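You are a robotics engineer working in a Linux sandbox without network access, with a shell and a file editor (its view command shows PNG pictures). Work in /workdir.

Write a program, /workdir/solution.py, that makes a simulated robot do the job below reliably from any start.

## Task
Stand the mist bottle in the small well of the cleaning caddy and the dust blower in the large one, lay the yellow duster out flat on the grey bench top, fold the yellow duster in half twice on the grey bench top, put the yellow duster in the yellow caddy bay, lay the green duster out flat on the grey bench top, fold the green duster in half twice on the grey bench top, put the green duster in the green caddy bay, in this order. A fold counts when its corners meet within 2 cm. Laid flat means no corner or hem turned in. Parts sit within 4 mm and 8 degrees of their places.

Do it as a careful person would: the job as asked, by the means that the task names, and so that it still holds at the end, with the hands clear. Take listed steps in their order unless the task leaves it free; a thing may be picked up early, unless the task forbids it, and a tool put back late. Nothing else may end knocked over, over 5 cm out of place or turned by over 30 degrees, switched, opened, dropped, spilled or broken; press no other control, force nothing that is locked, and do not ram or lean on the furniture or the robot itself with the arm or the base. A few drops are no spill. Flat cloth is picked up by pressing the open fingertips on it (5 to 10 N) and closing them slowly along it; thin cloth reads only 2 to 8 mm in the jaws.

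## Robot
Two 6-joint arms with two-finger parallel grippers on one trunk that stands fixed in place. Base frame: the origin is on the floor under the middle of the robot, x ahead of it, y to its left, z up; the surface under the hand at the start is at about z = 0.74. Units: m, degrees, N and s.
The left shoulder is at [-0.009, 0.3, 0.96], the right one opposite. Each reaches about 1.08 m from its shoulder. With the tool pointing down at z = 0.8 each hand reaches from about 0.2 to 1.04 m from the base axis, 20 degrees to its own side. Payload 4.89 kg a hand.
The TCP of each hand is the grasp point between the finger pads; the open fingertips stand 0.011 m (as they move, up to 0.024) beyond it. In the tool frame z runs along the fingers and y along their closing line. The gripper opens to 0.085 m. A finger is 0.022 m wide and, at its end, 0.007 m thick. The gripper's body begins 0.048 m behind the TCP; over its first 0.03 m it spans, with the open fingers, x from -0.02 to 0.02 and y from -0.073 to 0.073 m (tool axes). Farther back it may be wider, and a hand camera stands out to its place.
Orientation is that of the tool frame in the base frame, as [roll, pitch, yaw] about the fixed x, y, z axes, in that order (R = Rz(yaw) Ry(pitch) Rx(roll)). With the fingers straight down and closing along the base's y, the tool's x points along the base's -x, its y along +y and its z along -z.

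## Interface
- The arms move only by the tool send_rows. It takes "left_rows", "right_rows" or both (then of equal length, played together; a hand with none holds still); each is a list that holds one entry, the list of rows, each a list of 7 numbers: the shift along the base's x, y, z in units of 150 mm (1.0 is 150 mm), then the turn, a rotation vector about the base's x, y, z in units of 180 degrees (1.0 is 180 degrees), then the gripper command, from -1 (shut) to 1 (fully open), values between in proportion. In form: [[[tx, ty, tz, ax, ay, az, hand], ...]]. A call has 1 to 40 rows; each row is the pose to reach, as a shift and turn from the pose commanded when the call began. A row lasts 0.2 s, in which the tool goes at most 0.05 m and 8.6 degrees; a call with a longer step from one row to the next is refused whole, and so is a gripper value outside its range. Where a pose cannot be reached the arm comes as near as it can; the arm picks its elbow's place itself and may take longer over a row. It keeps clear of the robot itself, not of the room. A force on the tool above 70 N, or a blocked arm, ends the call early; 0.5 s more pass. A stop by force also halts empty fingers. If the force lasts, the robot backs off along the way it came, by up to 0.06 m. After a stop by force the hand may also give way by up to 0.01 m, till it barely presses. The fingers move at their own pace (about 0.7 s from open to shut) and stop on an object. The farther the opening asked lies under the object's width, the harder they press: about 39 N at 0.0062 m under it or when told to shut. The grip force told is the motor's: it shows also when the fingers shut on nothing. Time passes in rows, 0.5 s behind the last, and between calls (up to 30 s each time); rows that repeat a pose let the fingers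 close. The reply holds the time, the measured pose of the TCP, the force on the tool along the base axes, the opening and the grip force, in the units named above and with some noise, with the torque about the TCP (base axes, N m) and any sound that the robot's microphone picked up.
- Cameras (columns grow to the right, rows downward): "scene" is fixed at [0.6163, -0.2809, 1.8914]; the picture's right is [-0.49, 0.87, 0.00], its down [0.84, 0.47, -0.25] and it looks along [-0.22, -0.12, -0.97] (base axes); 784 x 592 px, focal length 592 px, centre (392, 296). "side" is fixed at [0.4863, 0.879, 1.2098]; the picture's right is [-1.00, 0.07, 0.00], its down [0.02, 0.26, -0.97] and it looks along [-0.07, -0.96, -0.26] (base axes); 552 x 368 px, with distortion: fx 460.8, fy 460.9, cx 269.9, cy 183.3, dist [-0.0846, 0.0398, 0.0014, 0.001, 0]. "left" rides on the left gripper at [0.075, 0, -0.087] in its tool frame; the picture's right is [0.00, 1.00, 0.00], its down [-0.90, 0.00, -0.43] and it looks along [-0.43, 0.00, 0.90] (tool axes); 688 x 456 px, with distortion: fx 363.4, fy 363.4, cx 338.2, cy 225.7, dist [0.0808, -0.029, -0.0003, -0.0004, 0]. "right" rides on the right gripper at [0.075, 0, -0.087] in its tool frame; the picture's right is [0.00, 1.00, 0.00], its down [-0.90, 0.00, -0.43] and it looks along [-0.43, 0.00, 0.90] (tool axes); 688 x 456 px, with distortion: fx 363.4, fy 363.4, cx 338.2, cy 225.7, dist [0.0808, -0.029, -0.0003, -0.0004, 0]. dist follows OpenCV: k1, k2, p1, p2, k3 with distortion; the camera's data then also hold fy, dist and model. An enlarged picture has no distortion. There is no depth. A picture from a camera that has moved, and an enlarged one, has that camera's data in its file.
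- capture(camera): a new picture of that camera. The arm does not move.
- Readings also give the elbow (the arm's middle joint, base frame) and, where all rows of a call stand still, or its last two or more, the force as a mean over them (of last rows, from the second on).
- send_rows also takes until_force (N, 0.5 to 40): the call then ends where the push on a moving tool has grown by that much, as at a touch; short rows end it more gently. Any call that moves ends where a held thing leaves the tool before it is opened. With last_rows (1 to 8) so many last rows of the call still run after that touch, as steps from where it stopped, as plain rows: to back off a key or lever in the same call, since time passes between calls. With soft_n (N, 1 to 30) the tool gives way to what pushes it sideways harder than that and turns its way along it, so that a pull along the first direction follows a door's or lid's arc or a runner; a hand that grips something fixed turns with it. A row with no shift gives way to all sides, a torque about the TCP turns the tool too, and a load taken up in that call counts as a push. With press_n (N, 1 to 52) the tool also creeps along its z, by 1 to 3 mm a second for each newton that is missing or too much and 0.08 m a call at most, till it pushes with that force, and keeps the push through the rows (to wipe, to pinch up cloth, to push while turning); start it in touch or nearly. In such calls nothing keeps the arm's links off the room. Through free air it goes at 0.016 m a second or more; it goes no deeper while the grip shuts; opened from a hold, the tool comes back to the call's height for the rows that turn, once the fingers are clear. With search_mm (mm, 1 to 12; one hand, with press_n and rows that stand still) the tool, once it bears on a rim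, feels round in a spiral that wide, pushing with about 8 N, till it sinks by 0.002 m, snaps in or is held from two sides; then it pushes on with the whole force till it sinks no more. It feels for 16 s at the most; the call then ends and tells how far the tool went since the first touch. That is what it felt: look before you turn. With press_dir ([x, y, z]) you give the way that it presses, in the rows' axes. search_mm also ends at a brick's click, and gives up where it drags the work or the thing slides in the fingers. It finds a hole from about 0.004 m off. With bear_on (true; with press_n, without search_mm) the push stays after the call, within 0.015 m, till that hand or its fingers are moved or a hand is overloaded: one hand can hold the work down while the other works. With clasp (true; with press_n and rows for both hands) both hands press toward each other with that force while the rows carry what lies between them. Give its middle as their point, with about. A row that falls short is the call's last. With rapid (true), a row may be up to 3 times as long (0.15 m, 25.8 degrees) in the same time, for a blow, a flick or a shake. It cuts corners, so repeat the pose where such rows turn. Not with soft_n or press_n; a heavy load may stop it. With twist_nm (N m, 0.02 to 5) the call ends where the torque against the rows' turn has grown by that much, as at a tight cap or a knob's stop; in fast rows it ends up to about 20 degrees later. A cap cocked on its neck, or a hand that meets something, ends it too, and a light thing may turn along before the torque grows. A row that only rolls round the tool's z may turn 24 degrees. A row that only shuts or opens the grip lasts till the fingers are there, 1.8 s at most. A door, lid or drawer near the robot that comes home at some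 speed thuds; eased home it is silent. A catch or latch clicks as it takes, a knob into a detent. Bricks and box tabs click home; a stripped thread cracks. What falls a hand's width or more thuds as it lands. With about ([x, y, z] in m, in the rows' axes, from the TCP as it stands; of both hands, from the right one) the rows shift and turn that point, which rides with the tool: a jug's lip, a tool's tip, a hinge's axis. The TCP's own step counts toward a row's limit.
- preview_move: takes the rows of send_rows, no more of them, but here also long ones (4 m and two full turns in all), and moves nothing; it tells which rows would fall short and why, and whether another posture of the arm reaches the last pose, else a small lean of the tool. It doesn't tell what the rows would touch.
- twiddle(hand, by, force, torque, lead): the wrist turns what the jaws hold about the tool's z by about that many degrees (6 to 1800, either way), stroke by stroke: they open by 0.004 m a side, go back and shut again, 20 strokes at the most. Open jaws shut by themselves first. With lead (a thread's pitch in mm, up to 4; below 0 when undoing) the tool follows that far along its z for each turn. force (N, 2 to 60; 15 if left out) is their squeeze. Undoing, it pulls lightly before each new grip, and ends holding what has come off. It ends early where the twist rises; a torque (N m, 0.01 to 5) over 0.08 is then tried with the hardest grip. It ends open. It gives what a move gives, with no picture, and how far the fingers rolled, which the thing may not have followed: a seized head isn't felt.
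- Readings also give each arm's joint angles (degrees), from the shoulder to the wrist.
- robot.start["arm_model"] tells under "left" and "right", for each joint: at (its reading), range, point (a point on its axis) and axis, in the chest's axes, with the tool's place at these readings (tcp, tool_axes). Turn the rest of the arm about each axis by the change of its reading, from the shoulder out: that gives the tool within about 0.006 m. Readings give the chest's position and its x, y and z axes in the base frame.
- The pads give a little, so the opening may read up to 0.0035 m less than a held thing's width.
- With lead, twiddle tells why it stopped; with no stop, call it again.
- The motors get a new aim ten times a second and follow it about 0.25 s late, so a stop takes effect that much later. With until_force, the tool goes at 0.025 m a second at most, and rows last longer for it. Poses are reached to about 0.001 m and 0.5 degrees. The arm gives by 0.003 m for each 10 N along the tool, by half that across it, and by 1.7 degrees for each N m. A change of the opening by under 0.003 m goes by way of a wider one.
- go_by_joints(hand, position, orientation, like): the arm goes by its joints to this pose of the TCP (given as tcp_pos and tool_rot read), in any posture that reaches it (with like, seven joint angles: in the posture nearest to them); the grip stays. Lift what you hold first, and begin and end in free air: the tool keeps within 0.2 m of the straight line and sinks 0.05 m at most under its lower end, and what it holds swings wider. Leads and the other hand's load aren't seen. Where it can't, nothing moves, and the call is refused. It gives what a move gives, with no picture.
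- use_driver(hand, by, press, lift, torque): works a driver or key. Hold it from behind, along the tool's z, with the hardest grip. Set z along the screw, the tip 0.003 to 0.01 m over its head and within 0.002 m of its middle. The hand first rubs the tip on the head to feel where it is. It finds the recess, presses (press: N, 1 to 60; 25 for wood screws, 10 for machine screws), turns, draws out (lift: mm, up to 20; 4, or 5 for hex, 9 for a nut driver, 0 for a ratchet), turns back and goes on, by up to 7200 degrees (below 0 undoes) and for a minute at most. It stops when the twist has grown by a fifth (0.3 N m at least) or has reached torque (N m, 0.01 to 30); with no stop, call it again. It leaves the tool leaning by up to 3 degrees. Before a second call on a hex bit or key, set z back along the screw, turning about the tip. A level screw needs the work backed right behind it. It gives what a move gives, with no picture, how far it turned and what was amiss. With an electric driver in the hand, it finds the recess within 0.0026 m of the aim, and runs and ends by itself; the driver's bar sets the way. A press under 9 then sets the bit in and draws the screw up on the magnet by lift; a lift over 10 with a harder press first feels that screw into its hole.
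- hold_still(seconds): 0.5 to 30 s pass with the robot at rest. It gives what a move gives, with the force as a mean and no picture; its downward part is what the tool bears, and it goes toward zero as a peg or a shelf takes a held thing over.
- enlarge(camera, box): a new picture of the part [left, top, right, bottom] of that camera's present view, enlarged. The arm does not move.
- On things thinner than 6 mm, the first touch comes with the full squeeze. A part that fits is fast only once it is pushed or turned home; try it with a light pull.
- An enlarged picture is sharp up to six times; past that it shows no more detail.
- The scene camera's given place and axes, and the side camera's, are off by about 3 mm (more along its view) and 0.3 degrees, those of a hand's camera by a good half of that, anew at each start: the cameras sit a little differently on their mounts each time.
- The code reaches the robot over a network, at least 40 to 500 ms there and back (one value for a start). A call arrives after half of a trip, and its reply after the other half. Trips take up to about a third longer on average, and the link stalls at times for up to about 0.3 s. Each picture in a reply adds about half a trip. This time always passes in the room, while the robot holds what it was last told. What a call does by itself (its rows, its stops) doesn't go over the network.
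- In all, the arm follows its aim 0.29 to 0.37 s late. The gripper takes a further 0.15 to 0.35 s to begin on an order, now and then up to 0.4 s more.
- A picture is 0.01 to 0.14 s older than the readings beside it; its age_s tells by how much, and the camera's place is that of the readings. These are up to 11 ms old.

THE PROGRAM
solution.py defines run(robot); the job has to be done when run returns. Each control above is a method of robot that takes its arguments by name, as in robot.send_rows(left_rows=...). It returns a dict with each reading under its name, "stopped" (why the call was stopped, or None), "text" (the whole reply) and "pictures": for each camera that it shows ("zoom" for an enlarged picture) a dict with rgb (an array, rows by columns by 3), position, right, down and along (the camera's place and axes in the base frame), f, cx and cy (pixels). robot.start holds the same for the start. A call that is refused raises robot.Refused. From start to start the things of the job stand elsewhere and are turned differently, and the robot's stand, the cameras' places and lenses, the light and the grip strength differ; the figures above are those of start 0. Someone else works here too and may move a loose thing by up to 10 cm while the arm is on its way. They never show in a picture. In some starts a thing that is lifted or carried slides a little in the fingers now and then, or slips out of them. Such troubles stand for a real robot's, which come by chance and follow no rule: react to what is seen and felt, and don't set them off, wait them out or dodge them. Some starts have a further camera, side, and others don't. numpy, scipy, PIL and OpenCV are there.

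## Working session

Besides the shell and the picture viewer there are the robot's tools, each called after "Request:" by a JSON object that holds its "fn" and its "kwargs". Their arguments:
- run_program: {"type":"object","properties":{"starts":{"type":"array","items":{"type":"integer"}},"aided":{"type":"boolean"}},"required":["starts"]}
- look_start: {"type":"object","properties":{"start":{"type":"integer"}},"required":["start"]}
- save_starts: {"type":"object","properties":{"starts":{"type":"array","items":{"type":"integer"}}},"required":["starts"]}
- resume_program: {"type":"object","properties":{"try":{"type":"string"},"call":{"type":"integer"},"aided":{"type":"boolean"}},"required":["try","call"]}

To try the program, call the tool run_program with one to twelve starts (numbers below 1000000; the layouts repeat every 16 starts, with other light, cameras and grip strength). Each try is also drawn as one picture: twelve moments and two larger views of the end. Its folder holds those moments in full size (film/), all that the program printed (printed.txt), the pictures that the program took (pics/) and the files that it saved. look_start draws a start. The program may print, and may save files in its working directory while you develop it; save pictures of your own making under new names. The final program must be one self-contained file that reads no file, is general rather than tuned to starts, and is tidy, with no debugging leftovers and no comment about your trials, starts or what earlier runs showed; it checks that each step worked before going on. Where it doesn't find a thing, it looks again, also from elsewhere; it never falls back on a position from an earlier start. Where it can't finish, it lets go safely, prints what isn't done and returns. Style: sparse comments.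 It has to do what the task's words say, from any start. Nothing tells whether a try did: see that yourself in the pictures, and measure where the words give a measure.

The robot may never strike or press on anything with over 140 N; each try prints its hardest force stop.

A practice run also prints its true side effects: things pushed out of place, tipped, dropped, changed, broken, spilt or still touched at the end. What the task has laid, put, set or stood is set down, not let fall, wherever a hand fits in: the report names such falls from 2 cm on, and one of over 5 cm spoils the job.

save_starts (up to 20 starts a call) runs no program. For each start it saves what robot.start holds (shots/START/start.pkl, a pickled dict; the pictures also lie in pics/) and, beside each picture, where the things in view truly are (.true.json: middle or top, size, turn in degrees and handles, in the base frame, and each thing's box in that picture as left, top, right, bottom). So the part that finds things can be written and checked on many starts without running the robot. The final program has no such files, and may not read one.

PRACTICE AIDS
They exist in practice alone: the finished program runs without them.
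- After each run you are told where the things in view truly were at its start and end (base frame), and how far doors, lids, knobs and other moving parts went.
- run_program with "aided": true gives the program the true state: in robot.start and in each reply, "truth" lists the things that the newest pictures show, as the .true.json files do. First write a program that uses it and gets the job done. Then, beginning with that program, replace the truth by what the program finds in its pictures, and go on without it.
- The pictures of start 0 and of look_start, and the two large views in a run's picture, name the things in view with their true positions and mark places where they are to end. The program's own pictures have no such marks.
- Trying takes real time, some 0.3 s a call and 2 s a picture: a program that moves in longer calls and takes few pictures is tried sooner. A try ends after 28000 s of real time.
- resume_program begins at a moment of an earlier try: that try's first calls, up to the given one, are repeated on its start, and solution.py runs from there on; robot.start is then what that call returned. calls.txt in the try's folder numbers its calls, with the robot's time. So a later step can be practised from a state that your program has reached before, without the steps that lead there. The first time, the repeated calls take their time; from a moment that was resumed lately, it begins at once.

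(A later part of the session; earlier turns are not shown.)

```bash
cd /workdir; cat dev/lib.py
```

```text
import functools
import itertools
from collections import namedtuple

import numpy as np
import cv2
from scipy import ndimage
from scipy.optimize import minimize
from scipy.spatial.transform import Rotation as Rot

TOP = 0.74
FELT = TOP + 0.0025
SIDE = {'left': 1.0, 'right': -1.0}
OTHER = {'left': 'right', 'right': 'left'}
UP = np.array([0.0, 0.0, 1.0])
XY = np.array([1.0, 1.0, 0.0])
SHUT = -1.0
SHOULDER = np.array([0.06, -0.42, 0.96])


def vec(*a):
    return np.array(a, float)


def at(p, z):
    return vec(p[0], p[1], z)


def norm(v):
    return float(np.linalg.norm(v))


def unit(v):
    return np.asarray(v, float) / max(norm(v), 1e-9)


def cross(a, b):
    return vec(a[1] * b[2] - a[2] * b[1], a[2] * b[0] - a[0] * b[2], a[0] * b[1] - a[1] * b[0])


def heading(d):
    return float(np.degrees(np.arctan2(d[1], d[0])))


def way(deg):
    return vec(np.cos(np.radians(deg)), np.sin(np.radians(deg)), 0)


def wrap(deg, period=360.0):
    return (deg + period / 2) % period - period / 2


def turn(axis, deg):
    return cv2.Rodrigues(unit(axis) * np.radians(deg))[0]


def degrees(R):
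    return float(np.degrees(np.arccos(np.clip((np.trace(R) - 1) / 2, -1, 1))))


def ramp(x, zero, one):
    return np.clip((x - zero) / (one - zero), 0, 1)


def righting(axis):
    """The shortest turn that stands this axis upright."""
    return turn(cross(axis, UP) + vec(1e-9, 0, 0), np.degrees(np.arccos(np.clip(axis[2], -1, 1))))


def down(yaw=0.0, lean=0.0, toward=None):
    """Tool pointing down, its fingertips leaning toward a heading (by default away from its camera)."""
    R = turn(UP, yaw) @ np.diag([-1.0, 1.0, -1.0])
    return turn(way((yaw if toward is None else toward) - 90), lean) @ R


def jaw(opening):
    return float(np.clip(opening / 0.0425 - 1, -1, 1))


def tip(opening):
    """How far the fingertips stand beyond the TCP."""
    return 0.024 - 0.057 * (1 - np.sqrt(1 - (opening / 0.114 - 0.105) ** 2))


def wrist(hand, p, R):
    """The wrist's three joints from the tool back, the distance from the shoulder, and the last joint's angle."""
    m = vec(1, -SIDE[hand], 1)
    z, x = R[:, 2] * m, R[:, 0] * m
    c = (p - 0.242 * R[:, 2]) * m - SHOULDER
    pan = np.arctan2(c[1], c[0]) - np.arcsin(min(1, 0.134 / np.hypot(c[0], c[1])))
    across = vec(-np.sin(pan), np.cos(pan), 0)
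    w = unit(cross(z, across))
    joints = np.array([c, c - 0.1 * w, c - 0.1 * w - 0.134 * across])
    return (joints + SHOULDER) * m, norm(joints[2]), np.degrees(np.arctan2(cross(-w, x) @ z, -w @ x))


def stretch(hand, p, R):
    return wrist(hand, p, R)[1:]


def placed(balls, p, R):
    return np.c_[p + balls[:, :3] @ R.T, balls[:, 3]]


def gripper(p, R, opening=0.0):
    """Balls (x, y, z, radius) that stand for a gripper with its camera."""
    w, end = opening / 2, tip(opening)
    finger = [(-0.005, w + 0.004, end - 0.006, 0.008), (0.005, w + 0.004, end - 0.006, 0.008), (0, w + 0.004, end - 0.018, 0.012),
              (0, w + 0.008, end - 0.038, 0.015), (0, 0.017 + 0.85 * w, -0.045, 0.018), (0, 0.049 + 0.2 * w, -0.073, 0.017)]
    rest = [(0, 0, -0.07, 0.028), (0.08, 0, -0.1, 0.028), (-0.043, 0, -0.093, 0.026)]
    rest += [(0, 0, z, 0.045) for z in (-0.105, -0.14, -0.18, -0.22, -0.26)]
    return placed(np.array(finger + [(x, -y, z, r) for x, y, z, r in finger] + rest), p, R)


def body(hand, p, R, opening=0.0):
    """Balls that stand for a gripper and its arm up to the elbow."""
    joints, span, _ = wrist(hand, p, R)
    shoulder = SHOULDER * vec(1, -SIDE[hand], 1)
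    u = unit(joints[2] - shoulder)
    bend = np.sqrt(max(0.0, 0.409 ** 2 - (span / 2) ** 2))
    chain = [*joints, (joints[2] + shoulder) / 2 + bend * unit(UP - u[2] * u)]
    links = np.vstack([np.linspace(a, b, n, endpoint=False) for a, b, n in zip(chain, chain[1:], (2, 3, 7))])
    links = np.vstack([links, joints[1] + 0.2 * (joints[1] - joints[0]), chain[3], chain[3] + joints[1] - joints[2]])
    return np.vstack([gripper(p, R, opening), np.c_[links, np.full(len(links), 0.058)]])


def gap(a, b):
    return float((np.linalg.norm(a[:, None, :3] - b[None, :, :3], axis=2) - a[:, None, 3] - b[None, :, 3]).min())


def block(middle, size, yaw, top, rounding=0.0):
    return [middle[0], middle[1], size[0] / 2, size[1] / 2, *way(yaw)[:2], top, rounding]


def frame(middle, size, yaw, top, thick):
    """The four walls of an open box."""
    return [block(at(middle, 0) + way(yaw + 90 * k) * (size[k % 2] - thick) / 2, (thick, size[1 - k % 2]), yaw + 90 * k, top)
            for k in range(4)]


def outside(a, b):
    """The signed distance from a corner, given those from its two faces."""
    return np.hypot(np.maximum(a, 0), np.maximum(b, 0)) + np.minimum(np.maximum(a, b), 0)


class Room(dict):
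    """Named lists of upright blocks that the arms keep clear of."""

    def gaps(self, balls, without=()):
        x, y, long, wide, c, s, top, rounding = np.array([b for k, v in self.items() if k not in without for b in v]).T
        dx, dy = balls[:, :1] - x, balls[:, 1:2] - y
        level = outside(np.abs(dx * c + dy * s) - long, np.abs(dy * c - dx * s) - wide) - rounding
        return outside(level, balls[:, 2:3] - top).min(1) - balls[:, 3]

    def gap(self, balls):
        return float(self.gaps(balls).min())


def outward(hand, p):
    return heading(p[:2] - vec(0.06, 0.42 * SIDE[hand]))


def reaching(hand, p, R, limit=0.8):
    """R, leaned away from the shoulder as far as it takes to reach p."""
    axis = way(outward(hand, p) - 90)
    for lean in range(0, 62, 2):
        S = turn(axis, lean) @ R
        if stretch(hand, p, S)[0] < limit:
            break
    return S


def touching(p, R, opening, z=FELT):
    """The TCP's place when the fingertips stand on height z round p."""
    return at(p, z + 0.011 * abs(R[2, 0])) - R[:, 2] * tip(opening)


class Picture:
    def __init__(self, data):
        self.data = data
        self.rgb = data['rgb']
        self.pos = np.array(data['position'], float)
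        self.axes = np.array([data['right'], data['down'], data['along']], float)
        self.f = vec(data['f'], data.get('fy', data['f']))
        self.centre = vec(data['cx'], data['cy'])
        self.dist = np.array(data.get('dist', np.zeros(5)), float)
        self.K = np.array([[self.f[0], 0, self.centre[0]], [0, self.f[1], self.centre[1]], [0, 0, 1]])

    def project(self, points):
        q = (np.asarray(points) - self.pos) @ self.axes.T
        n = np.clip(q[..., :2] / np.maximum(q[..., 2:], 1e-3), -1.4, 1.4)
        if self.dist.any():
            k1, k2, p1, p2, _ = self.dist
            x, y = n[..., 0], n[..., 1]
            r2 = x * x + y * y
            k = 1 + k1 * r2 + k2 * r2 * r2
            n = np.stack([x * k + 2 * p1 * x * y + p2 * (r2 + 2 * x * x),
                          y * k + p1 * (r2 + 2 * y * y) + 2 * p2 * x * y], -1)
        return n * self.f + self.centre

    def ray(self, uv):
        uv = np.asarray(uv, float)
        n = cv2.undistortPoints(uv.reshape(-1, 1, 2), self.K, self.dist).reshape(-1, 2)
        return (np.c_[n, np.ones(len(n))] @ self.axes).reshape(uv.shape[:-1] + (3,))

    def onto(self, uv, z):
        d = self.ray(uv)
        return self.pos + d * ((z - self.pos[2]) / d[..., 2])[..., None]

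    def warp(self, rays, size):
        """The picture seen along rays @ (column, row, 1); black where it does not reach."""
        H = np.linalg.inv(self.axes @ rays)
        maps = cv2.initUndistortRectifyMap(self.K, self.dist, H, np.eye(3), size, cv2.CV_32FC1)
        x, y, z = (a * np.arange(size[0]) + b * np.arange(size[1])[:, None] + c for a, b, c in self.axes @ rays)
        return cv2.remap(self.rgb, *maps, cv2.INTER_LINEAR) * (np.maximum(np.abs(x), np.abs(y)) < 1.3 * z)[..., None]

    def flat(self, grid, z):
        """The picture laid on a level raster at height z."""
        return self.warp(np.c_[(0, -grid.res, 0), (-grid.res, 0, 0), at(grid.high, z) - self.pos], grid.shape[::-1])

    def balanced(self):
        """The picture with its light greys made neutral and of one brightness."""
        pixels = self.rgb[::4, ::4].reshape(-1, 3).astype(np.float32)
        grey = pixels[np.ptp(pixels, axis=1) < 0.27 * pixels.max(1)]
        light = grey[grey.sum(1) >= np.percentile(grey.sum(1), 70)] if len(grey) else pixels + 1
        return Picture({**self.data, 'rgb': np.clip(self.rgb * (170 / np.median(light, 0)), 0, 255).astype(np.uint8)})

    def toward(self, point, half, n):
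        """An n by n picture, from the same place, of what lies within half of the point."""
        along = unit(point - self.pos)
        right = unit(cross(self.axes[1], along))
        view = Picture(dict(rgb=None, position=self.pos, right=right, down=cross(along, right), along=along,
                            f=n / 2 * norm(point - self.pos) / half, cx=n / 2, cy=n / 2))
        view.rgb = self.warp(view.axes.T @ np.array([[1, 0, -n / 2], [0, 1, -n / 2], [0, 0, view.f[0]]]), (n, n))
        return view


class Grid:
    """A level raster seen from above: rows run toward -x, columns toward -y."""

    def __init__(self, low, high, res):
        self.res, self.high = res, vec(high[0], high[1])
        self.shape = tuple(np.ceil((self.high - np.asarray(low)[:2]) / res).astype(int))

    def points(self, z):
        r, c = np.indices(self.shape, np.float32)
        return np.stack([self.high[0] - r * self.res, self.high[1] - c * self.res, np.full_like(r, z)], -1)

    def cell(self, p):
        """Column and row."""
        return ((self.high - np.asarray(p)[..., :2]) / self.res)[..., ::-1]

    def place(self, cell):
        return self.high - np.asarray(cell, float)[..., ::-1] * self.res


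def blur(image, sigma):
    return cv2.GaussianBlur(image, (0, 0), sigma)


def disc(radius):
    return cv2.getStructuringElement(cv2.MORPH_ELLIPSE, (2 * int(radius) + 1,) * 2)


def largest(mask):
    n, labels, stats, _ = cv2.connectedComponentsWithStats(mask.astype(np.uint8))
    return labels == 1 + np.argmax(stats[1:, 4]) if n > 1 else mask.astype(bool)


HUES = {'yellow': (15, 34, 120), 'green': (46, 82, 70), 'blue': (99, 116, 85), 'red': (170, 10, 110)}


def coloured(rgb, colour):
    low, high, least = HUES[colour]
    h, s, v = cv2.split(cv2.cvtColor(rgb, cv2.COLOR_RGB2HSV))
    return ((h.astype(int) - low) % 180 <= (high - low) % 180) & (s > least) & (v > 20)


def grain(rgb):
    g = np.log(cv2.cvtColor(rgb, cv2.COLOR_RGB2GRAY).astype(np.float32) + 4)
    g = blur(g, 0.7) - blur(g, 2.5)
    return g / (np.sqrt(blur(g * g, 2.5)) + 0.002)


class Relief:
    """A duster's outline and heights over the bench, from two pictures taken side by side."""

    def __init__(self, a, b, grid, colour, tallest=0.07):
        self.grid = grid
        first, second = a.flat(grid, TOP), b.flat(grid, TOP)
        seen = cv2.morphologyEx(coloured(first, colour).astype(np.uint8), cv2.MORPH_OPEN, disc(2))
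        seen = largest(cv2.morphologyEx(seen, cv2.MORPH_OPEN, disc(0.004 / grid.res)))
        seen = coloured(first, colour) & (cv2.dilate(seen.astype(np.uint8), disc(0.004 / grid.res)) > 0)
        A, B = grain(first), grain(second)
        base, above = a.pos[1] - b.pos[1], a.pos[2] - TOP
        shifts = np.arange(-3, abs(base) * tallest / (above - tallest) / grid.res + 1).astype(int)
        power = blur(A * A, 4), blur(B * B, 4)
        score = []
        for s in shifts * int(np.sign(base)):
            score.append(blur(A * np.roll(B, s, 1), 4) / np.sqrt(power[0] * np.roll(power[1], s, 1) + 1e-6))
        score = np.array(score)
        k = np.clip(score.argmax(0), 1, len(shifts) - 2)
        lo, mid, hi = (np.take_along_axis(score, (k + i)[None], 0)[0] for i in (-1, 0, 1))
        shift = (shifts[k] + np.clip((lo - hi) / np.minimum(2 * (lo + hi - 2 * mid), -1e-6), -1, 1)) * grid.res
        height = cv2.medianBlur((above * shift / (abs(base) + shift)).astype(np.float32), 5)
        sure = seen & (mid > 0.4)
        if sure.any():
            height = height[tuple(ndimage.distance_transform_edt(~sure, return_distances=False, return_indices=True))]
            height += 0.003 - np.clip(np.percentile(height[sure], 1), -0.005, 0.003)
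        self.rgb, self.mask, self.height, self.sure = first, seen, height, sure
        grey = np.log(cv2.cvtColor(first, cv2.COLOR_RGB2GRAY).astype(np.float32) + 4)
        self.lines = (blur(grey, 4) - blur(grey, 1.5)) * cv2.erode(seen.astype(np.uint8), disc(6))
        self.eye = a.pos

    def seen(self, image, points):
        cell = self.grid.cell(points)
        return ndimage.map_coordinates(image, [cell[..., 1], cell[..., 0]], order=1, mode='nearest')

    def behind(self, points):
        """Where the cloth above these points of the bench shows in the raster."""
        shown = points
        for _ in range(3):
            height = self.seen(self.height, shown)[..., None]
            shown = points + (points - self.eye) * XY * height / (self.eye[2] - TOP - height)
        return shown

    def at(self, points):
        return self.seen(self.height, self.behind(points))

    def covers(self, points):
        return self.seen(self.mask.astype(np.float32), self.behind(points))


class Outline:
    """A relief's rim in steps of 2 mm, anticlockwise from above, with its bends and how thick it is."""
    STEP = 0.002

    def __init__(self, relief):
        self.relief = relief
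        res = relief.grid.res
        rim = max(cv2.findContours(relief.mask.astype(np.uint8), cv2.RETR_EXTERNAL, cv2.CHAIN_APPROX_NONE)[0], key=len)
        rim = ndimage.gaussian_filter1d(rim[:, 0].astype(float), 1.5, axis=0, mode='wrap')
        s = np.r_[0, np.cumsum(np.linalg.norm(np.roll(rim, -1, 0) - rim, axis=1))] * res
        t = np.arange(0, s[-1], self.STEP)
        self.cells = np.stack([np.interp(t, s, np.r_[rim[:, k], rim[0, k]]) for k in (0, 1)], 1)
        flat = np.c_[relief.grid.place(self.cells), np.full(len(t), TOP)]
        self.n = len(t)
        along = np.roll(flat, -4, 0) - np.roll(flat, 4, 0)
        self.inward = np.cross(UP, along / np.linalg.norm(along, axis=1, keepdims=True))
        depths = np.arange(0.003, 0.031, 0.002)
        self.profile = relief.seen(relief.height, flat[:, None] + self.inward[:, None] * depths[:, None])
        edge = ndimage.median_filter(self.profile[:, 0], 7, mode='wrap')
        self.xy = (flat + (relief.eye - flat) * (edge / (relief.eye[2] - TOP))[:, None]) * XY
        self.thick = ndimage.median_filter(self.profile[:, :6].max(1), 5, mode='wrap')
        self.bend = self.turning(self.xy, 8)
        self.keenness = np.min([self.turning(flat, k) for k in (3, 7, 12)], axis=0)

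    @staticmethod
    def turning(xy, k):
        a, b = xy - np.roll(xy, k, 0), np.roll(xy, -k, 0) - xy
        return np.degrees(np.arctan2(np.cross(a, b)[:, 2], (a * b).sum(1)))

    def peaks(self, least=45):
        return np.flatnonzero((self.bend > least) & (self.bend == ndimage.maximum_filter1d(self.bend, 15, mode='wrap')))

    def part(self, i, n, sense=1):
        return (i + sense * np.arange(n)) % self.n


class Arms:
    def __init__(self, robot):
        self.robot, self.now = robot, robot.start
        self.grip = {h: SHUT if self.now[h + '_finger_force'] > 5 else jaw(self.width(h)) for h in SIDE}
        shown = robot.start['pictures']
        self.mount = {h: (Picture(shown[h]), self.pos(h), self.rot(h)) for h in SIDE if h in shown}

    def pos(self, hand):
        return np.array(self.now[hand + '_tcp_pos'])

    def rot(self, hand):
        return Rot.from_euler('xyz', self.now[hand + '_tool_rot'], degrees=True).as_matrix()

    def width(self, hand):
        return self.now[hand + '_grip_width']

    def force(self, hand):
        return np.array(self.now.get(hand + '_mean force', self.now[hand + '_force']))

    def note(self, reply):
        if 'left_tcp_pos' in reply:
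            self.now = reply
        return reply

    def play(self, poses, **options):
        """Send one row for each (place, orientation, grip) of each hand; tell why it stopped, if it did."""
        base = {h: (self.pos(h), self.rot(h)) for h in poses}
        for i in range(0, len(next(iter(poses.values()))), 40):
            rows = {}
            for h, all_poses in poses.items():
                part, (p0, R0) = all_poses[i:i + 40], base[h]
                rows[h + '_rows'] = [[[*map(float, (p - p0) / 0.15),
                                       *map(float, Rot.from_matrix(R @ R0.T).as_rotvec() / np.pi), float(g)]
                                      for p, R, g in part]]
                base[h], self.grip[h] = part[-1][:2], part[-1][2]
            stopped = self.note(self.robot.send_rows(**rows, **options))['stopped']
            if stopped:
                return stopped
        return None

    def pose(self, hand):
        return self.pos(hand), self.rot(hand), self.grip[hand]

    def rows(self, ways, speed=0.23, start=None):
        """Row by row through each hand's waypoints (place, orientation, grip); None or no entry keeps a value."""
        now = {h: start[h] if start else self.pose(h) for h in ways}
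        poses = {h: [] for h in ways}
        for k in range(max(map(len, ways.values()))):
            if not any(k < len(points) and points[k] for points in ways.values()):
                continue
            goal, spin, n = {}, {}, 1
            for h, points in ways.items():
                asked = (*points[k], None, None, None)[:3] if k < len(points) else (None,) * 3
                goal[h] = tuple(old if new is None else new for new, old in zip(asked, now[h]))
                spin[h] = Rot.from_matrix(goal[h][1] @ now[h][1].T).as_rotvec()
                n = max(n, norm(goal[h][0] - now[h][0]) / (0.2 * speed), np.degrees(norm(spin[h])) / 8)
            for h in ways:
                (p, R, g), (q, _, e) = now[h], goal[h]
                for f in np.linspace(0, 1, int(np.ceil(n)) + 1)[1:]:
                    poses[h].append((p + f * (q - p), cv2.Rodrigues(f * spin[h])[0] @ R, g + f * (e - g)))
            now = goal
        return poses

    def move(self, ways, speed=0.23, hold=0, **options):
        return self.play({h: rows + rows[-1:] * hold for h, rows in self.rows(ways, speed).items()}, **options)

    def see(self, camera):
        picture = Picture(self.note(self.robot.capture(camera=camera))['pictures'][camera])
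        if camera in SIDE:
            self.mount[camera] = picture, self.pos(camera), self.rot(camera)
        return picture

    def expect(self, hand, pose=None):
        """The hand's camera as it now stands, or would at a pose, without taking a picture."""
        if hand not in self.mount:
            self.see(hand)
        old, p, R = self.mount[hand]
        q, S = (pose or self.pose(hand))[:2]
        view = Picture(old.data)
        view.pos, view.axes = q + S @ R.T @ (old.pos - p), old.axes @ R @ S.T
        return view

    def zoom(self, hand, points):
        """An enlarged picture that holds these points."""
        view = self.expect(hand)
        size = vec(*view.rgb.shape[1::-1])
        uv = np.clip(view.project(points), 0, size)
        half = size * np.clip(max(np.ptp(uv, axis=0) / size), 1 / 6, 1) / 2
        middle = np.clip((uv.min(0) + uv.max(0)) / 2, half, size - half)
        box = [int(round(x)) for x in (*(middle - half), *(middle + half))]
        return Picture(self.note(self.robot.enlarge(camera=hand, box=box))['pictures']['zoom'])
```

```bash
cd /workdir; cat dev/sight.py
```

```text
from dbg import *  #D
RIM = TOP + 0.026
FLOOR = TOP + 0.004
BAYS = {'yellow': vec(0.0965, -0.037, 0), 'green': vec(-0.0965, -0.037, 0)}
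BAY = (0.194, 0.196)
TUB, TUB_TOP = (0.4, 0.2), TOP + 0.05
BASKET, BASKET_TOP = (0.44, 0.28), TOP + 0.07
TONES = ('none', 'white', 'black', *HUES)
# What a painted tone (row) earns on a pixel's tone (column); a black pixel may be a finger in front of it.
MARKS = np.array([[0] * 7, [0, 0, 0] + [-0.7] * 4, [0, -0.4, 0.7] + [-0.4] * 4,
                  *([0, -0.5, 0] + [1 if i == j else -0.5 for j in range(4)] for i in range(4))])

Pose = namedtuple('Pose', 'p R')


def lathe(*rings):
    return np.array([way(a) * r + UP * h for h, r in rings for a in range(0, 360, 24)])


def cuboid(slab, low):
    x, y, long, wide, c, s, top, _ = slab
    return np.array([(x + c * a - s * b, y + s * a + c * b, z - TOP) for a in (-long, long) for b in (-wide, wide) for z in (low, top)])


def border(middle, size, rounding=0.0):
    """Points along a rectangle, without its corners."""
    half = np.array(size) / 2
    return np.array([middle + way(90 * k) * half[k % 2] + way(90 * k + 90) * t
                     for k in range(4) for t in np.arange(rounding - half[1 - k % 2], half[1 - k % 2] - rounding, 0.004)])


def climb(score, steps):
    """The change, of about the size of these steps, that scores best."""
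    x = np.zeros(len(steps))
    for size in (1, -0.3):
        simplex = x + size * np.vstack([np.zeros(len(x)), np.eye(len(x))])
        x = minimize(lambda x: -score(x * steps), x, method='Nelder-Mead',
                     options=dict(initial_simplex=simplex, xatol=0.02, fatol=np.inf, maxfev=50 * len(x))).x
    return x * steps


class Sighting:
    """A picture of a thing's surroundings, each pixel sorted by its tone."""

    def __init__(self, picture, middle, half, n):
        view = self.view = picture.toward(middle, half, n)
        bright = view.rgb.max(2)
        self.tones = np.select([bright == 0, *(coloured(view.rgb, colour) for colour in HUES), bright < 58],
                               [TONES.index(tone) for tone in ('none', *HUES, 'black')], TONES.index('white')).astype(np.uint8)

    def marks(self, shape, pose):
        """The marks for the pixels that the shape would cover, by its tone there and theirs."""
        view, canvas = self.view, np.zeros_like(self.tones)
        eye = (view.pos - pose.p) @ pose.R
        q = (shape.points - eye) @ (view.axes @ pose.R).T
        uv = ((q[:, :2] / q[:, 2:] * view.f + view.centre) * 16).astype(np.int32)
        for k in np.argsort(-((shape.middles - eye) ** 2).sum(1)):
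            cv2.fillConvexPoly(canvas, cv2.convexHull(uv[shape.ends[k]:shape.ends[k + 1]]), shape.tones[k], shift=4)
        self.canvas = canvas  #D
        return MARKS * cv2.calcHist([canvas, self.tones], [0, 1], None, [len(TONES)] * 2, [0, len(TONES)] * 2)


class Shape:
    """A rigid thing made of painted convex parts."""

    def __init__(self, parts, middle, half, n):
        self.middle, self.half, self.n = middle, half, n
        self.tones = [TONES.index(tone) for tone, _ in parts]
        self.points = np.vstack([points for _, points in parts])
        self.middles = np.array([points.mean(0) for _, points in parts])
        self.ends = np.cumsum([0] + [len(points) for _, points in parts])

    def sightings(self, pictures, pose):
        return [Sighting(picture, pose.p + pose.R @ self.middle, self.half, self.n) for picture in pictures]

    def score(self, sightings, pose):
        return sum(s.marks(self, pose).sum() for s in sightings)

    def quality(self, sightings, pose):
        """Near 1 where the pictures show the thing in this pose."""
        marks = sum(s.marks(self, pose) for s in sightings)
        return float(marks.sum() / (np.abs(marks).sum() + 0.003 * self.n ** 2))

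    def fit(self, pictures, pose, steps):
        """The quality and the best pose nearby; steps give the freedom in x, y, z and in turns about the thing's own axes."""
        sightings, free = self.sightings(pictures, pose), np.flatnonzero(steps)

        def moved(change):
            x = np.zeros(6)
            x[free] = change
            R = pose.R @ cv2.Rodrigues(x[3:])[0]
            return Pose(pose.p + x[:3] + (pose.R - R) @ self.middle, R)

        best = moved(climb(lambda x: self.score(sightings, moved(x)), np.array(steps)[free]))
        self.last = sightings  #D
        return self.quality(sightings, best), best


Grip = namedtuple('Grip', 'height width angle depth cost')


class Part(Shape):
    """A round thing that belongs in a well of the caddy."""

    def __init__(self, name, colour, sections, well, grips):
        super().__init__([(tone, lathe(*rings)) for tone, *rings in sections], UP * 0.045, 0.1, 220)
        self.name, self.colour, self.well, self.grips = name, colour, well, grips
        self.rings = sorted({ring for _, *rings in sections for ring in rings})
        self.radius = max(r for _, r in self.rings)
        self.balls = np.array([(0, 0, max(h, r), r) for h, r in self.rings])

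    def blocks(self, pose):
        axis = pose.R[:, 2]
        return [block(pose.p + axis * h, (0, 0), 0, pose.p[2] + axis[2] * h + r * norm(axis[:2]), r) for h, r in self.rings]

    def refit(self, pictures, pose):
        return self.fit(pictures, pose, (0.005, 0.005, 0.005, 0.12, 0.12, 0))

    def flipped(self, pose):
        R = pose.R @ np.diag([1.0, -1.0, -1.0])
        return Pose(pose.p + (pose.R - R) @ self.middle, R)

    def guesses(self, pictures):
        """A standing and a lying pose for each patch of its colour, each with its score."""
        for picture in pictures:
            _, _, stats, middles = cv2.connectedComponentsWithStats(coloured(picture.rgb, self.colour).astype(np.uint8))
            for area, uv in zip(stats[1:, 4], middles[1:]):
                p, q = picture.onto(uv, FLOOR + self.middle[2]), picture.onto(uv, TOP + 0.023)
                if 0.0001 < area * (norm(p - picture.pos) / picture.f[0]) ** 2 < 0.006 and 0.2 < p[0] < 1.05 and abs(p[1]) < 0.95:
                    sightings = self.sightings(pictures, Pose(p - self.middle, np.eye(3)))
                    standing = [Pose(p - self.middle + unit((p - picture.pos) * XY) * s, np.eye(3)) for s in (0, 0.008, 0.016, 0.024)]
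                    lying = [Pose(q - R @ self.middle, R) for R in (turn(way(a), 90) for a in range(0, 180, 30))]
                    for poses in (standing, lying):
                        yield max(((self.score(sightings, pose), pose) for pose in poses), key=lambda x: x[0])

    def search(self, pictures, near=None):
        """(quality, pose) for where it may be, best first; with near, only round that pose."""
        poses, guesses = [near] if near else [], sorted(self.guesses(pictures), key=lambda x: -x[0])
        for score, pose in guesses:
            alike = [other for other in poses if (other.R[2, 2] > 0.5) == (pose.R[2, 2] > 0.5)]
            if (len(alike) < 2 and score > 0.4 * guesses[0][0] and not (near and norm(pose.p - near.p) > 0.2)
                    and all(norm(pose.p - other.p) > 0.02 for other in alike)):
                poses.append(pose)
        found = [self.refit(pictures, pose) for pose in poses + [self.flipped(pose) for pose in poses if pose.R[2, 2] < 0.5]]
        found = [(quality, pose) for quality, pose in found if quality > 0.25 and -0.01 < self.lowest(pose) - TOP < 0.022]
        return sorted(found, key=lambda x: -x[0] * self.score(self.sightings(pictures, x[1]), x[1]))

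    def lowest(self, pose):
        return min(pose.p[2] + pose.R[2, 2] * h - r * norm(pose.R[:2, 2]) for h, r in self.rings)


BOTTLE = Part('mist bottle', 'blue',
              [('white', (0, 0.0185), (0.02, 0.0185)), ('blue', (0.02, 0.0185), (0.043, 0.0185), (0.067, 0.0185)),
               ('white', (0.067, 0.0185), (0.079, 0.0185), (0.088, 0.01)), ('blue', (0.088, 0.01), (0.1015, 0.01)),
               ('white', (0.1015, 0.007), (0.113, 0.007))], vec(-0.15, 0.1, 0),
              [Grip(0.066, 0.037, 0, 0.015, 0), *(Grip(0.058, 0.037, angle, 0.01, angle / 400) for angle in (45, 58, 72)),
               Grip(0.102, 0.02, 62, 0.013, 0.8), Grip(0.102, 0.02, 75, 0.016, 0.8)])
BLOWER = Part('dust blower', 'red',
              [('red', (0, 0.0195), (0.014, 0.0248), (0.03, 0.0248), (0.045, 0.0248), (0.065, 0.018), (0.075, 0.007)),
               ('black', (0.075, 0.005), (0.096, 0.0035), (0.118, 0.002))], vec(-0.06, 0.1, 0),
              [Grip(0.044, 0.05, angle, 0.012, angle / 500) for angle in (42, 50, 57, 67, 77)] + [Grip(0.09, 0.009, 75, 0.014, 2)])
PLATE = block((0.0965, 0.098), (0.194, 0.074), 0, TOP + 0.012)
CADDY = Shape([(colour, cuboid(wall, FLOOR)) for colour, middle in BAYS.items() for wall in frame(middle, BAY, 0, RIM, 0.004)]
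              + [('none', cuboid(PLATE, TOP))], vec(-0.03, 0, 0.02), 0.28, 480)


def lit(rgb):
    return cv2.cvtColor(rgb, cv2.COLOR_RGB2HSV)[..., 2] > 45


def ridges(rgb, sign=1, width=3):
    """How much each pixel stands out as a thin bright line, or (sign < 0) a dark one."""
    grey = sign * blur(np.log(cv2.cvtColor(rgb, cv2.COLOR_RGB2GRAY).astype(np.float32) + 4), 0.8)
    clear = cv2.erode(lit(rgb).astype(np.uint8), disc(5))
    return np.minimum(cv2.morphologyEx(grey, cv2.MORPH_TOPHAT, disc(width)) / 0.08, 1) * clear


def streaks(rgb, colour):
    mask = coloured(rgb, colour).astype(np.float32)
    return blur(mask, 1) - blur(mask, 8)


BENCH = Grid((0.12, -1.05), (1.16, 0.75), 0.002)


def locate(layers, yaws):
    """The mean response and the level pose at which each layer's points fall best on its map of the bench."""
    soft, best = [(blur(response, 2.5), points) for response, points in layers], None
    for yaw in yaws:
        total = 0
        for response, points in soft:
            kernel = np.zeros((91, 91), np.float32)
            kernel[tuple(np.round(45 - (points @ turn(UP, yaw).T)[:, :2] / BENCH.res / 3).astype(int).T)] = 1
            total = total + cv2.filter2D(response[::3, ::3], -1, kernel / kernel.sum(), borderType=cv2.BORDER_CONSTANT)
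        _, value, _, cell = cv2.minMaxLoc(total)
        if not best or value > best[0]:
            best = value, vec(*BENCH.place(3 * np.array(cell)), yaw)

    def score(maps, x, y, yaw):
        return np.mean([ndimage.map_coordinates(response, BENCH.cell(points @ turn(UP, yaw).T + (x, y, 0)).T[::-1], order=1).mean()
                        for response, points in maps])

    found = best[1]
    for maps in (soft, layers):
        found = found + climb(lambda change: score(maps, *(found + change)), vec(0.002, 0.002, 1))
    return score(layers, *found), Pose(at(found, TOP), turn(UP, found[2]))


def overhead(pictures, z, response):
    """The pictures' mean response at each place of the bench, at height z."""
    shown = [picture.flat(BENCH, z) for picture in pictures]
    return sum(map(response, shown)).astype(np.float32) / np.maximum(1, sum(lit(rgb).astype(np.float32) for rgb in shown))


def find_caddy(pictures):
    layers = [(overhead(pictures, RIM - 0.004, functools.partial(streaks, colour=colour)), border(middle, np.subtract(BAY, 0.004)))
              for colour, middle in BAYS.items()]
    return CADDY.fit(pictures, locate(layers, range(-40, 41, 4))[1], (0.003, 0.003, 0, 0, 0, 0.015))


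def find_tub(pictures):
    blue = overhead(pictures, TUB_TOP, lambda rgb: coloured(rgb, 'blue') - 0.5 * lit(rgb))
    edge = [border(vec(0, 0, 0), np.add(TUB, more), 0.03) for more in (-0.012, 0.012, -0.003)]
    return locate([(2 * blue, edge[0]), (-2 * blue, edge[1]), (overhead(pictures, TUB_TOP, ridges), edge[2])], range(-90, 90, 3))


def find_basket(pictures):
    return locate([(overhead(pictures, BASKET_TOP, ridges), border(vec(0, 0, 0), np.subtract(BASKET, 0.004), 0.025))], range(-90, 90, 3))


def find_heap(pictures, colour, basket):
    """The middle of the largest patch of a duster's colour outside the basket, or None."""
    mask = overhead(pictures, TOP + 0.015, functools.partial(coloured, colour=colour)) > 0.4
    points = BENCH.points(TOP)
    if basket is not None:
        mask &= np.linalg.norm(points - basket, axis=2) > BASKET[0] / 2
    mask = largest(cv2.morphologyEx(mask.astype(np.uint8), cv2.MORPH_OPEN, disc(0.018 / BENCH.res)))
    return points[mask].mean(0).astype(float) if mask.sum() * BENCH.res ** 2 > 0.003 else None


def find_walls(pictures):
    """How far ahead and how far to the right the dark lines at the walls' feet run."""
    dark, points = overhead(pictures, TOP, functools.partial(ridges, sign=-1, width=5)), BENCH.points(TOP)
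    x, y = points[:, 0, 0], points[0, :, 1]
    ahead = np.percentile(dark[:, np.abs(y + 0.2) < 0.45], 35, axis=1) * (x > 0.85)
    wall = x[ahead >= 0.6 * ahead.max()].min()
    beside = np.percentile(dark[(x > 0.4) & (x < wall)], 65, axis=0) * (y < -0.6)
    log('walls', ahead.max(), beside.max())  #D
    return float(wall), float(y[beside.argmax()]) if beside.max() > 0.25 else -2.0
```

```bash
cd /workdir; cat dev/hands.py
```

```text
from sight import *  #D
PARTS = (BOTTLE, BLOWER)
EYE, GAZE = vec(0.075, 0, -0.087), unit(vec(-0.43, 0, 0.9))


class Mishap(Exception):
    pass


def easy(hand, p, R):
    """Whether the arm takes this pose with room to spare, well ahead of the trunk."""
    joints, span, roll = wrist(hand, p, R)
    return 0.25 < span < 0.8 and -150 < roll < 160 and joints[:, 0].min() > 0.17


class Hands:
    """Moves that keep clear of the room and of the other arm."""

    def __init__(self, arms):
        self.a, self.mid = arms, 0.0
        self.room = Room(behind=[block((-0.72, 0), (1, 4), 0, 3)])

    def rest(self, hand):
        return [(vec(0.56, self.mid + 0.44 * SIDE[hand], 1.0), down(), 1.0)]

    def clearance(self, ways, start=None, load=None, without=()):
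        """The least room that is left on these ways; load gives the balls that a hand carries."""
        start = start or {h: self.a.pose(h) for h in SIDE}
        poses = self.a.rows({h: ways.get(h, []) for h in SIDE}, 0.25, start)
        least = 1.0
        for row in zip(*(poses[h] for h in SIDE)):
            balls = [np.vstack([body(h, p, R, (g + 1) * 0.0425), placed((load or {}).get(h, np.zeros((0, 4))), p, R)])
                     for h, (p, R, g) in zip(SIDE, row)]
            gaps = gap(*balls) - 0.008, self.room.gaps(np.vstack(balls), without).min(), *(0.82 - stretch(h, p, R)[0] for h, (p, R, _) in zip(SIDE, row))
            if min(gaps) < least: self.why = gaps, row[0][0], row[1][0], min(self.room, key=lambda k: Room({k: self.room[k]}).gap(np.vstack(balls)) if min(gaps) < 0 and self.room[k] else 1)  #D
            least = min(least, *gaps)
        return least

    def route(self, goals):
        """The clearance and the waypoints of a way to each hand's goals: up first, then round the other arm."""
        best = None
        for aside, height in ((0, 0.84), (0.1, 0.86), (0, 0.95), (0.2, 0.95)):
            ways = {}
            for h, points in goals.items():
                (p, R, _), (q, S, g) = self.a.pose(h), points[0]
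                p, step = at(p, max(p[2], height)), vec(0, aside * SIDE[h], 0)
                q = at(q, max(q[2], height)) + step
                roll, half = stretch(h, q, S)[1] - stretch(h, p, R)[1], (p + step + q) / 2
                ways[h] = [(p, reaching(h, p, R, 0.812)) if p[2] > self.a.pos(h)[2] + 0.005 else (),
                           (p + step, reaching(h, p + step, R, 0.812)) if aside and p[2] < 0.99 else (),
                           (half, reaching(h, half, R @ turn(UP, -SIDE[h] * roll / 2), 0.812), g) if abs(roll) > 140 else (),
                           (q, reaching(h, q, S, 0.812), g), *(points if norm(q - points[0][0]) > 0.001 else [(), *points[1:]])]
            clear = self.clearance(ways)
            if not best or clear > best[0] + 0.002:
                best = clear, ways
            if clear > 0:
                break
        return best

    def travel(self, goals, **options):
        clear, ways = self.route(goals)
        if clear < 0: self.clearance(ways); log('TIGHT', self.why)  #D
        stopped = self.a.move(ways, **options)
        short = max(norm(self.a.pos(h) - points[-1][0]) for h, points in goals.items())
        if stopped or short > 0.012:
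            raise Mishap(stopped or 'out of reach')


class Lookout(Hands):
    """Finds the things on the bench and keeps the model of the room up to date."""

    def __init__(self, arms):
        super().__init__(arms)
        self.caddy = self.near = self.wall = None
        self.guesses, self.heaps, self.stocktakes = {}, {}, 0
        self.chance = np.random.default_rng(0)

    def overview(self):
        """Four pictures of the bench from high up, each time from somewhat elsewhere."""
        shift, pictures = 0.06 * (self.stocktakes % 3), []
        self.stocktakes += 1
        for ys in ((0.33, -0.3), (0.03, -0.58)):
            self.travel({h: [(vec(0.345 + shift, y, 1.2), down(0, -100 * shift), 1.0)] for h, y in zip(SIDE, ys)}, hold=2)
            pictures += [self.a.see(h).balanced() for h in SIDE]
        return pictures

    def take_stock(self):
        pictures = self.overview()
        self.place_caddy(*find_caddy(pictures))
        self.wall, right = find_walls(pictures)
        self.room['walls'] = [block((self.wall + 0.5, 0), (1, 4), 0, 3), block((0, right - 0.5), (4, 1), 0, 3)]
        self.place_tub(pictures)
        response, basket = find_basket(pictures)
        if response > 0.35:
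            yaw = heading(basket.R[:, 0])
            self.room['basket'] = [block(basket.p, np.add(BASKET, 0.02), yaw, BASKET_TOP + 0.005),
                                   block(basket.p, np.subtract(BASKET, 0.06), yaw, BASKET_TOP + 0.035)]
            self.room['beyond'] = [block((self.wall + 0.16, basket.p[1] + 0.64), (1, 1), 0, 3)]
            self.mid = min(0.0, basket.p[1] - 0.329)
        for part in PARTS:
            self.place_part(part, [pose for _, pose in part.search(pictures)[:2]])
        self.heaps = {colour: find_heap(pictures, colour, basket.p if response > 0.35 else None) for colour in BAYS}
        log('stock', 'wall', self.wall, right, 'basket', response, basket.p, 'mid', self.mid, self.heaps, {p.name: [(g.p, g.R[:, 2]) for g in v] for p, v in self.guesses.items()})  #D

    def place_caddy(self, quality, pose):
        log('caddy', quality, pose.p, heading(pose.R[:, 0]))  #D
        if quality < 0.4:
            raise Mishap('the caddy is out of sight')
        self.caddy, yaw = pose, heading(pose.R[:, 0])
        self.near = max((pose.p + pose.R @ vec(BAY[0], y, 0))[0] for y in (-0.135, 0.135)) + 0.001
        self.room['caddy'] = [wall for colour in BAYS for wall in frame(self.bay(colour), BAY, yaw, RIM, 0.004)]
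        self.room['caddy'] += [block(pose.p + pose.R @ at(PLATE, 0), 2 * np.array(PLATE[2:4]), yaw, PLATE[6])]
        self.room['caddy'] += [block(self.well(part), (0, 0), 0, RIM, part.radius + 0.005) for part in PARTS]

    def place_tub(self, pictures):
        response, tub = find_tub(pictures)
        log('tub', response, tub.p, heading(tub.R[:, 0]))  #D
        if response > 0.3:
            self.room['tub'] = frame(tub.p, np.add(TUB, 0.004), heading(tub.R[:, 0]), TUB_TOP, 0.019)

    def place_part(self, part, poses):
        self.guesses[part] = poses
        self.room[part.name] = part.blocks(poses[0]) if poses else []

    def bay(self, colour):
        return at(self.caddy.p + self.caddy.R @ BAYS[colour], FLOOR)

    def well(self, part):
        return at(self.caddy.p + self.caddy.R @ part.well, FLOOR)

    def check_caddy(self, pictures):
        """Find the caddy anew, and shift each picture's camera so that they all agree on its place."""
        found = CADDY.fit(pictures, self.caddy, (0.003, 0.003, 0, 0, 0, 0.015))
        self.place_caddy(*(found if found[0] > 0.5 else max(found, find_caddy(pictures), key=lambda x: x[0])))
        for picture in pictures:
            _, seen = CADDY.fit([picture], self.caddy, (0.002, 0.002, 0.002, 0, 0, 0.008))
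            R = self.caddy.R @ seen.R.T
            log('  register', _, (seen.p - self.caddy.p) * 1000, heading(R[:, 0]))  #D
            picture.pos, picture.axes = self.caddy.p + R @ (picture.pos - seen.p), picture.axes @ R.T

    def views(self, hand, target, other):
        """(cost, two poses) from which a hand sees a point from two sides, past the balls of the other arm."""
        found = []
        for yaw, pitch in itertools.product(range(-180, 180, 15), (32, 48)):
            R = down(yaw, pitch - 25.5)
            eye = target - R @ GAZE * 0.3
            p = eye - R @ EYE
            if easy(hand, p, R):
                balls = body(hand, p, R, 0.085)
                line = np.c_[np.linspace(eye, target - R @ GAZE * 0.06, 13), np.full(13, 0.01)]
                if self.room.gap(balls) > 0.02 and gap(balls, other) > 0.03:
                    hidden = gap(line, other) < 0 or self.room.gap(line) < 0
                    found.append((hidden + (48 - pitch) / 60 + 0.2 * self.chance.random(), yaw, stretch(hand, p, R)[1], (p, R, 1.0)))
        pairs = [(a[0] + b[0] + abs(abs(wrap(a[1] - b[1])) - 80) / 50 + degrees(a[3][1] @ self.a.rot(hand).T) / 300, a[3], b[3])
                 for a, b in itertools.permutations(found, 2) if abs(a[2] - b[2]) < 140 and abs(wrap(a[1] - b[1])) > 40]
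        return sorted(pairs, key=lambda pair: pair[0])

    def inspect(self, target, holder=None):
        """Two close pictures of a point; a hand that holds something stays where it is."""
        options = []
        for hand in SIDE.keys() - {holder}:
            p, R, _ = self.a.pose(holder) if holder else self.rest(OTHER[hand])[0]
            options += [(*pair, hand) for pair in self.views(hand, target, body(OTHER[hand], p, R, 0.05))[:8]]
        for _, first, second, hand in sorted(options, key=lambda option: option[0]):
            goals = {h: [first] if h == hand else self.rest(h) for h in SIDE if h != holder}
            if self.route(goals)[0] > -0.002:
                self.travel(goals, hold=2)
                pictures = [self.a.see(hand).balanced()]
                self.travel({hand: [second]}, hold=2)
                log('inspect', hand, _, first[0], second[0])  #D
                return pictures + [self.a.see(hand).balanced()]
        raise Mishap('no view within reach')
```

```bash
cd /workdir; cat dev/seat.py
```

```text
from hands import *  #D
HOVER = RIM + 0.018 - FLOOR
BACK = 0.07

Hold = namedtuple('Hold', 'cost hand grip opening p R')


def settled(part, pose, leeway):
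    """The pose set upright if it nearly is, or else rolled so that its x points upward."""
    axis, middle = pose.R[:, 2], pose.p + pose.R @ part.middle
    if degrees(righting(axis)) < leeway:
        return Pose(middle - part.middle, np.eye(3))
    y = unit(cross(axis, UP))
    return Pose(pose.p + UP * max(0, TOP - part.lowest(pose)), np.c_[cross(y, axis), y, axis])


class Seating(Lookout):
    """Stands the bottle and the blower in their wells."""

    def find(self, part):
        """Its pose from close by: where it was last seen, or else wherever it shows from above."""
        for afresh in (False, True, True):
            if afresh:
                self.take_stock()
            for guess in self.guesses[part]:
                pictures = self.inspect(guess.p + guess.R @ part.middle)
                if norm(guess.p - self.well(part)) < 0.03:
                    self.check_caddy(pictures)
                found = part.search(pictures, guess)
                log('found', part.name, [(q, p.p, p.R[:, 2]) for q, p in found[:2]], true_pose(part)); found and shot(part, pictures, found[0][1])  #D
                if found and found[0][0] > 0.5:
                    self.place_part(part, [settled(part, found[0][1], 6)])
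                    return self.guesses[part][0]
        raise Mishap(f'the {part.name} is out of sight')

    def seated(self, part, pose):
        off = pose.p - self.well(part)
        log('off', off * 1000)  #D
        return norm(off * XY) < 0.007 and off[2] < 0.008 and pose.R[2, 2] > 0.995

    def holds(self, part, pose, hand, grip, flip, margins, slack=0.0):
        """The ways for a hand to come at a part in this pose with one kind of grip, going this far into the room's margins."""
        axis, floor, found = pose.R[:, 2], part.lowest(pose), []
        for azimuth in range(0, 360, 15 if axis[2] > 0.5 else 10):
            y = cross(axis, pose.R @ way(azimuth))
            z = turn(y, grip.angle) @ -axis
            p, R = pose.p + axis * grip.height - z * grip.depth, np.c_[cross(flip * y, z), flip * y, z]
            if z[2] > -0.2 or not (easy(hand, p, R) and easy(hand, p - z * BACK, R)):
                continue
            options = []
            for margin in margins:
                opening = min(0.085, grip.width + 2 * margin)
                balls = np.vstack([body(hand, p, R, opening), gripper(p, R, grip.width), gripper(p - z * BACK / 2, R, opening),
                                   body(hand, p - z * BACK, R, opening)])
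                fingertip = balls[:, 3] < 0.013
                gaps = self.room.gaps(balls, [part.name]) + slack
                if (gaps > np.where(fingertip, -0.008, 0.002)).all() and (balls[:, 2] - balls[:, 3] > np.where(fingertip, floor - 0.003, TOP + 0.01)).all():
                    cost = (grip.cost + abs(y[2]) + max(0, -R[2, 0]) + abs(stretch(hand, p, R)[1]) / 400
                            + 30 * np.maximum(0, 0.012 - gaps).sum() + 40 * (margins[0] - margin))
                    options.append(Hold(cost, hand, grip, opening, p, R))
                    if gaps.min() > 0.012:
                        break
            found += sorted(options, key=lambda hold: hold.cost)[:1]
        return found

    def approach(self, hold):
        back = hold.p - hold.R[:, 2] * BACK
        high = at(back, max(back[2], TOP + 0.17))
        return {hold.hand: [(high, reaching(hold.hand, high, hold.R, 0.812), jaw(hold.opening)), (back, hold.R)],
                OTHER[hold.hand]: self.rest(OTHER[hold.hand])}

    def carrying(self, part, pose, start, end):
        """The lowest clear way from a hold to over the well, or None."""
        hand, axis = start.hand, pose.R[:, 2]
        load = placed(placed(part.balls, pose.p - start.p, pose.R), 0, start.R.T)
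        aside = cross(cross(axis, -start.R[:, 2]), axis) * (1 - axis[2]) * 0.04
        for level in (RIM + 0.03, TOP + 0.135):
            z = end.p[2] - FLOOR + level
            path = [(at(start.p + aside, z), start.R, SHUT), (at(end.p, z), end.R), (end.p + UP * HOVER,)]
            if self.clearance({hand: path[1:]}, {hand: path[0], OTHER[hand]: self.rest(OTHER[hand])[0]}, {hand: load}, [part.name]) > 0.004:
                return path
        return None

    def plan(self, part, pose):
        """A hold on the part, and the way to take it upright to over its well."""
        home, options = Pose(self.well(part), np.eye(3)), []
        slack = np.clip(-self.room.gaps(placed(part.balls, *pose), [part.name]).min(), 0, 0.016)
        for hand, grip, flip in itertools.product(SIDE, part.grips, (1, -1)):
            starts = self.holds(part, pose, hand, grip, flip, (0.016, 0.008, 0.005), slack) if grip.angle or flip > 0 else []
            for end in self.holds(part, home, hand, grip, flip, (0.006,)) if starts else []:
                roll = stretch(hand, end.p, end.R)[1]
                options += [(start.cost + end.cost + degrees(end.R @ start.R.T) / 150 + 0.15 * self.chance.random(), start, end)
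                            for start in starts if abs(stretch(hand, start.p, start.R)[1] - roll) < 150]
        log('slack', slack, len(options), [(o[0], o[1].hand, o[1].grip[::2]) for o in sorted(options, key=lambda option: option[0])[:3]])  #D
        unfit = set()
        for _, start, end in sorted(options, key=lambda option: option[0])[:400]:
            if {id(start), id(end)} & unfit:
                continue
            views = self.views(OTHER[end.hand], home.p + UP * (HOVER + 0.03), body(end.hand, end.p + UP * HOVER, end.R, 0.05))
            if not views or views[0][0] > 1.8:
                unfit.add(id(end))
            elif self.route(self.approach(start))[0] <= 0:
                unfit.add(id(start))
            elif path := self.carrying(part, pose, start, end):
                log('plan', len(options), _, start.hand, start.grip, start.opening, start.R[:, 2], start.R[:, 0], '->', end.R[:, 2], end.R[:, 0], 'z', path[0][0][2], 'views', views[0][0], len(unfit))  #D
                return start, path
        raise Mishap(f'no hold on the {part.name} within reach')

    def gripping(self, hold, stopped=None):
        if stopped or abs(self.a.width(hold.hand) - hold.grip.width) > 0.008:
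            raise Mishap(stopped or 'it is not in the fingers')

    def pick(self, part, pose, hold):
        a, hand = self.a, hold.hand
        self.travel(self.approach(hold), hold=2)
        quality, seen = part.fit([a.see(hand).balanced()], pose, (0.004, 0.004, 0, 0, 0, 0))
        log('own view', quality, (seen.p - pose.p) * 1000, true_pose(part)); shot(part, [s.view for s in part.last], seen)  #D
        if quality < 0.4 or norm(seen.p - pose.p) > 0.008:
            raise Mishap(f'the {part.name} has moved')
        p = hold.p + (seen.p - pose.p) / 2
        a.move({hand: [(p,)]}, speed=0.025, until_force=5)
        log('at', state(a, hand))  #D
        if norm(a.pos(hand) - p) > 0.004:
            self.release(hand, hold.opening)
            raise Mishap('the fingers met something')
        self.gripping(hold, a.move({hand: [(None, None, SHUT)]}))
        log('shut', state(a, hand))  #D

    def lower(self, hand, depth):
        """Let a held thing down till it touches; tell how far short of this depth that was."""
        start = self.a.pos(hand)
        self.a.move({hand: [(start - UP * (depth + 0.005),)]}, speed=0.012, until_force=3)
        log('lowered', depth, start[2] - self.a.pos(hand)[2], state(self.a, hand))  #D
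        return depth - start[2] + self.a.pos(hand)[2]

    def release(self, hand, opening):
        a = self.a
        a.move({hand: [(None, None, jaw(opening))]})
        a.move({hand: [(a.pos(hand) - a.rot(hand)[:, 2] * BACK,)]}, speed=0.08)

    def insert(self, part, hold):
        """Have the other hand see how the part hangs, set it true over its well and lower it in."""
        a, hand = self.a, hold.hand
        for _ in range(5):
            guess = Pose(self.well(part) + UP * HOVER, np.eye(3))
            pictures = self.inspect(guess.p + UP * 0.03, hand)
            self.gripping(hold)
            self.check_caddy(pictures)
            quality, pose = part.refit(pictures, guess)
            if quality < 0.6:
                quality, pose = part.refit(pictures, pose)
            log('in hand', quality, (pose.p - self.well(part) - UP * HOVER) * 1000, degrees(righting(pose.R[:, 2])), true_pose(part), 'well', self.well(part)); shot(part, pictures, pose)  #D
            if quality < 0.45:
                continue
            pose = settled(part, pose, 2.5)
            R, foot = righting(pose.R[:, 2]), self.well(part) + UP * HOVER
            p = foot + R @ (a.pos(hand) - pose.p)
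            self.gripping(hold, a.move({hand: [(p, R @ a.rot(hand))]}, speed=0.05, hold=2))
            if degrees(R) < 8 and norm(foot - pose.p) < 0.015:
                if self.lower(hand, HOVER) < 0.008:
                    self.release(hand, hold.grip.width + 0.012)
                    return self.place_part(part, [Pose(self.well(part), np.eye(3))])
                self.gripping(hold, a.move({hand: [(p,)]}, speed=0.05))
        raise Mishap(f'the {part.name} does not go into its well')

    def put_down(self, part, hold):
        """Open the hand, having set down on the nearest free place what it may still hold."""
        a, hand = self.a, hold.hand
        if a.grip[hand] != SHUT:
            return
        if a.width(hand) > 0.003:
            self.room[part.name] = []
            here, R = a.pos(hand), a.rot(hand)
            low = max(0, here[2] - TOP - hold.grip.height - hold.grip.depth - 0.025)
            for p in (here + way(angle) * far for far in (0, 0.04, 0.08, 0.12, 0.16, 0.2) for angle in range(0, 360, 30)):
                balls = np.vstack([body(hand, p - UP * (low + 0.02), R, 0.07), [*at(p + R[:, 2] * hold.grip.depth, TOP), 0.04]])
                if low < 0.005 or p[0] > 0.33 and easy(hand, p, R) and self.room.gap(balls) > 0:
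                    a.move({OTHER[hand]: self.route({OTHER[hand]: self.rest(OTHER[hand])})[1][OTHER[hand]]})
                    a.move({hand: [(p,)]}, speed=0.1)
                    break
            self.lower(hand, a.pos(hand)[2] - TOP - 0.02)
        self.release(hand, hold.grip.width + 0.016)
        self.place_part(part, [])

    def seat(self, part, tries=8):
        """Tell whether the part could be stood in its well."""
        for left in range(tries, -1, -1):
            hold = None
            try:
                pose = self.find(part)
                if self.seated(part, pose):
                    return True
                if left:
                    hold, path = self.plan(part, pose)
                    self.pick(part, pose, hold)
                    self.room[part.name] = []
                    self.gripping(hold, self.a.move({hold.hand: path[:1]}, speed=0.08))
                    self.gripping(hold, self.a.move({hold.hand: path[1:]}, speed=0.12, hold=1))
                    self.insert(part, hold)
            except Mishap as e:  #D
                log('MISHAP', e, state(self.a, 'left'), state(self.a, 'right'))  #D
            #F except Mishap:
                if hold:
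                    self.put_down(part, hold)
        return False
```

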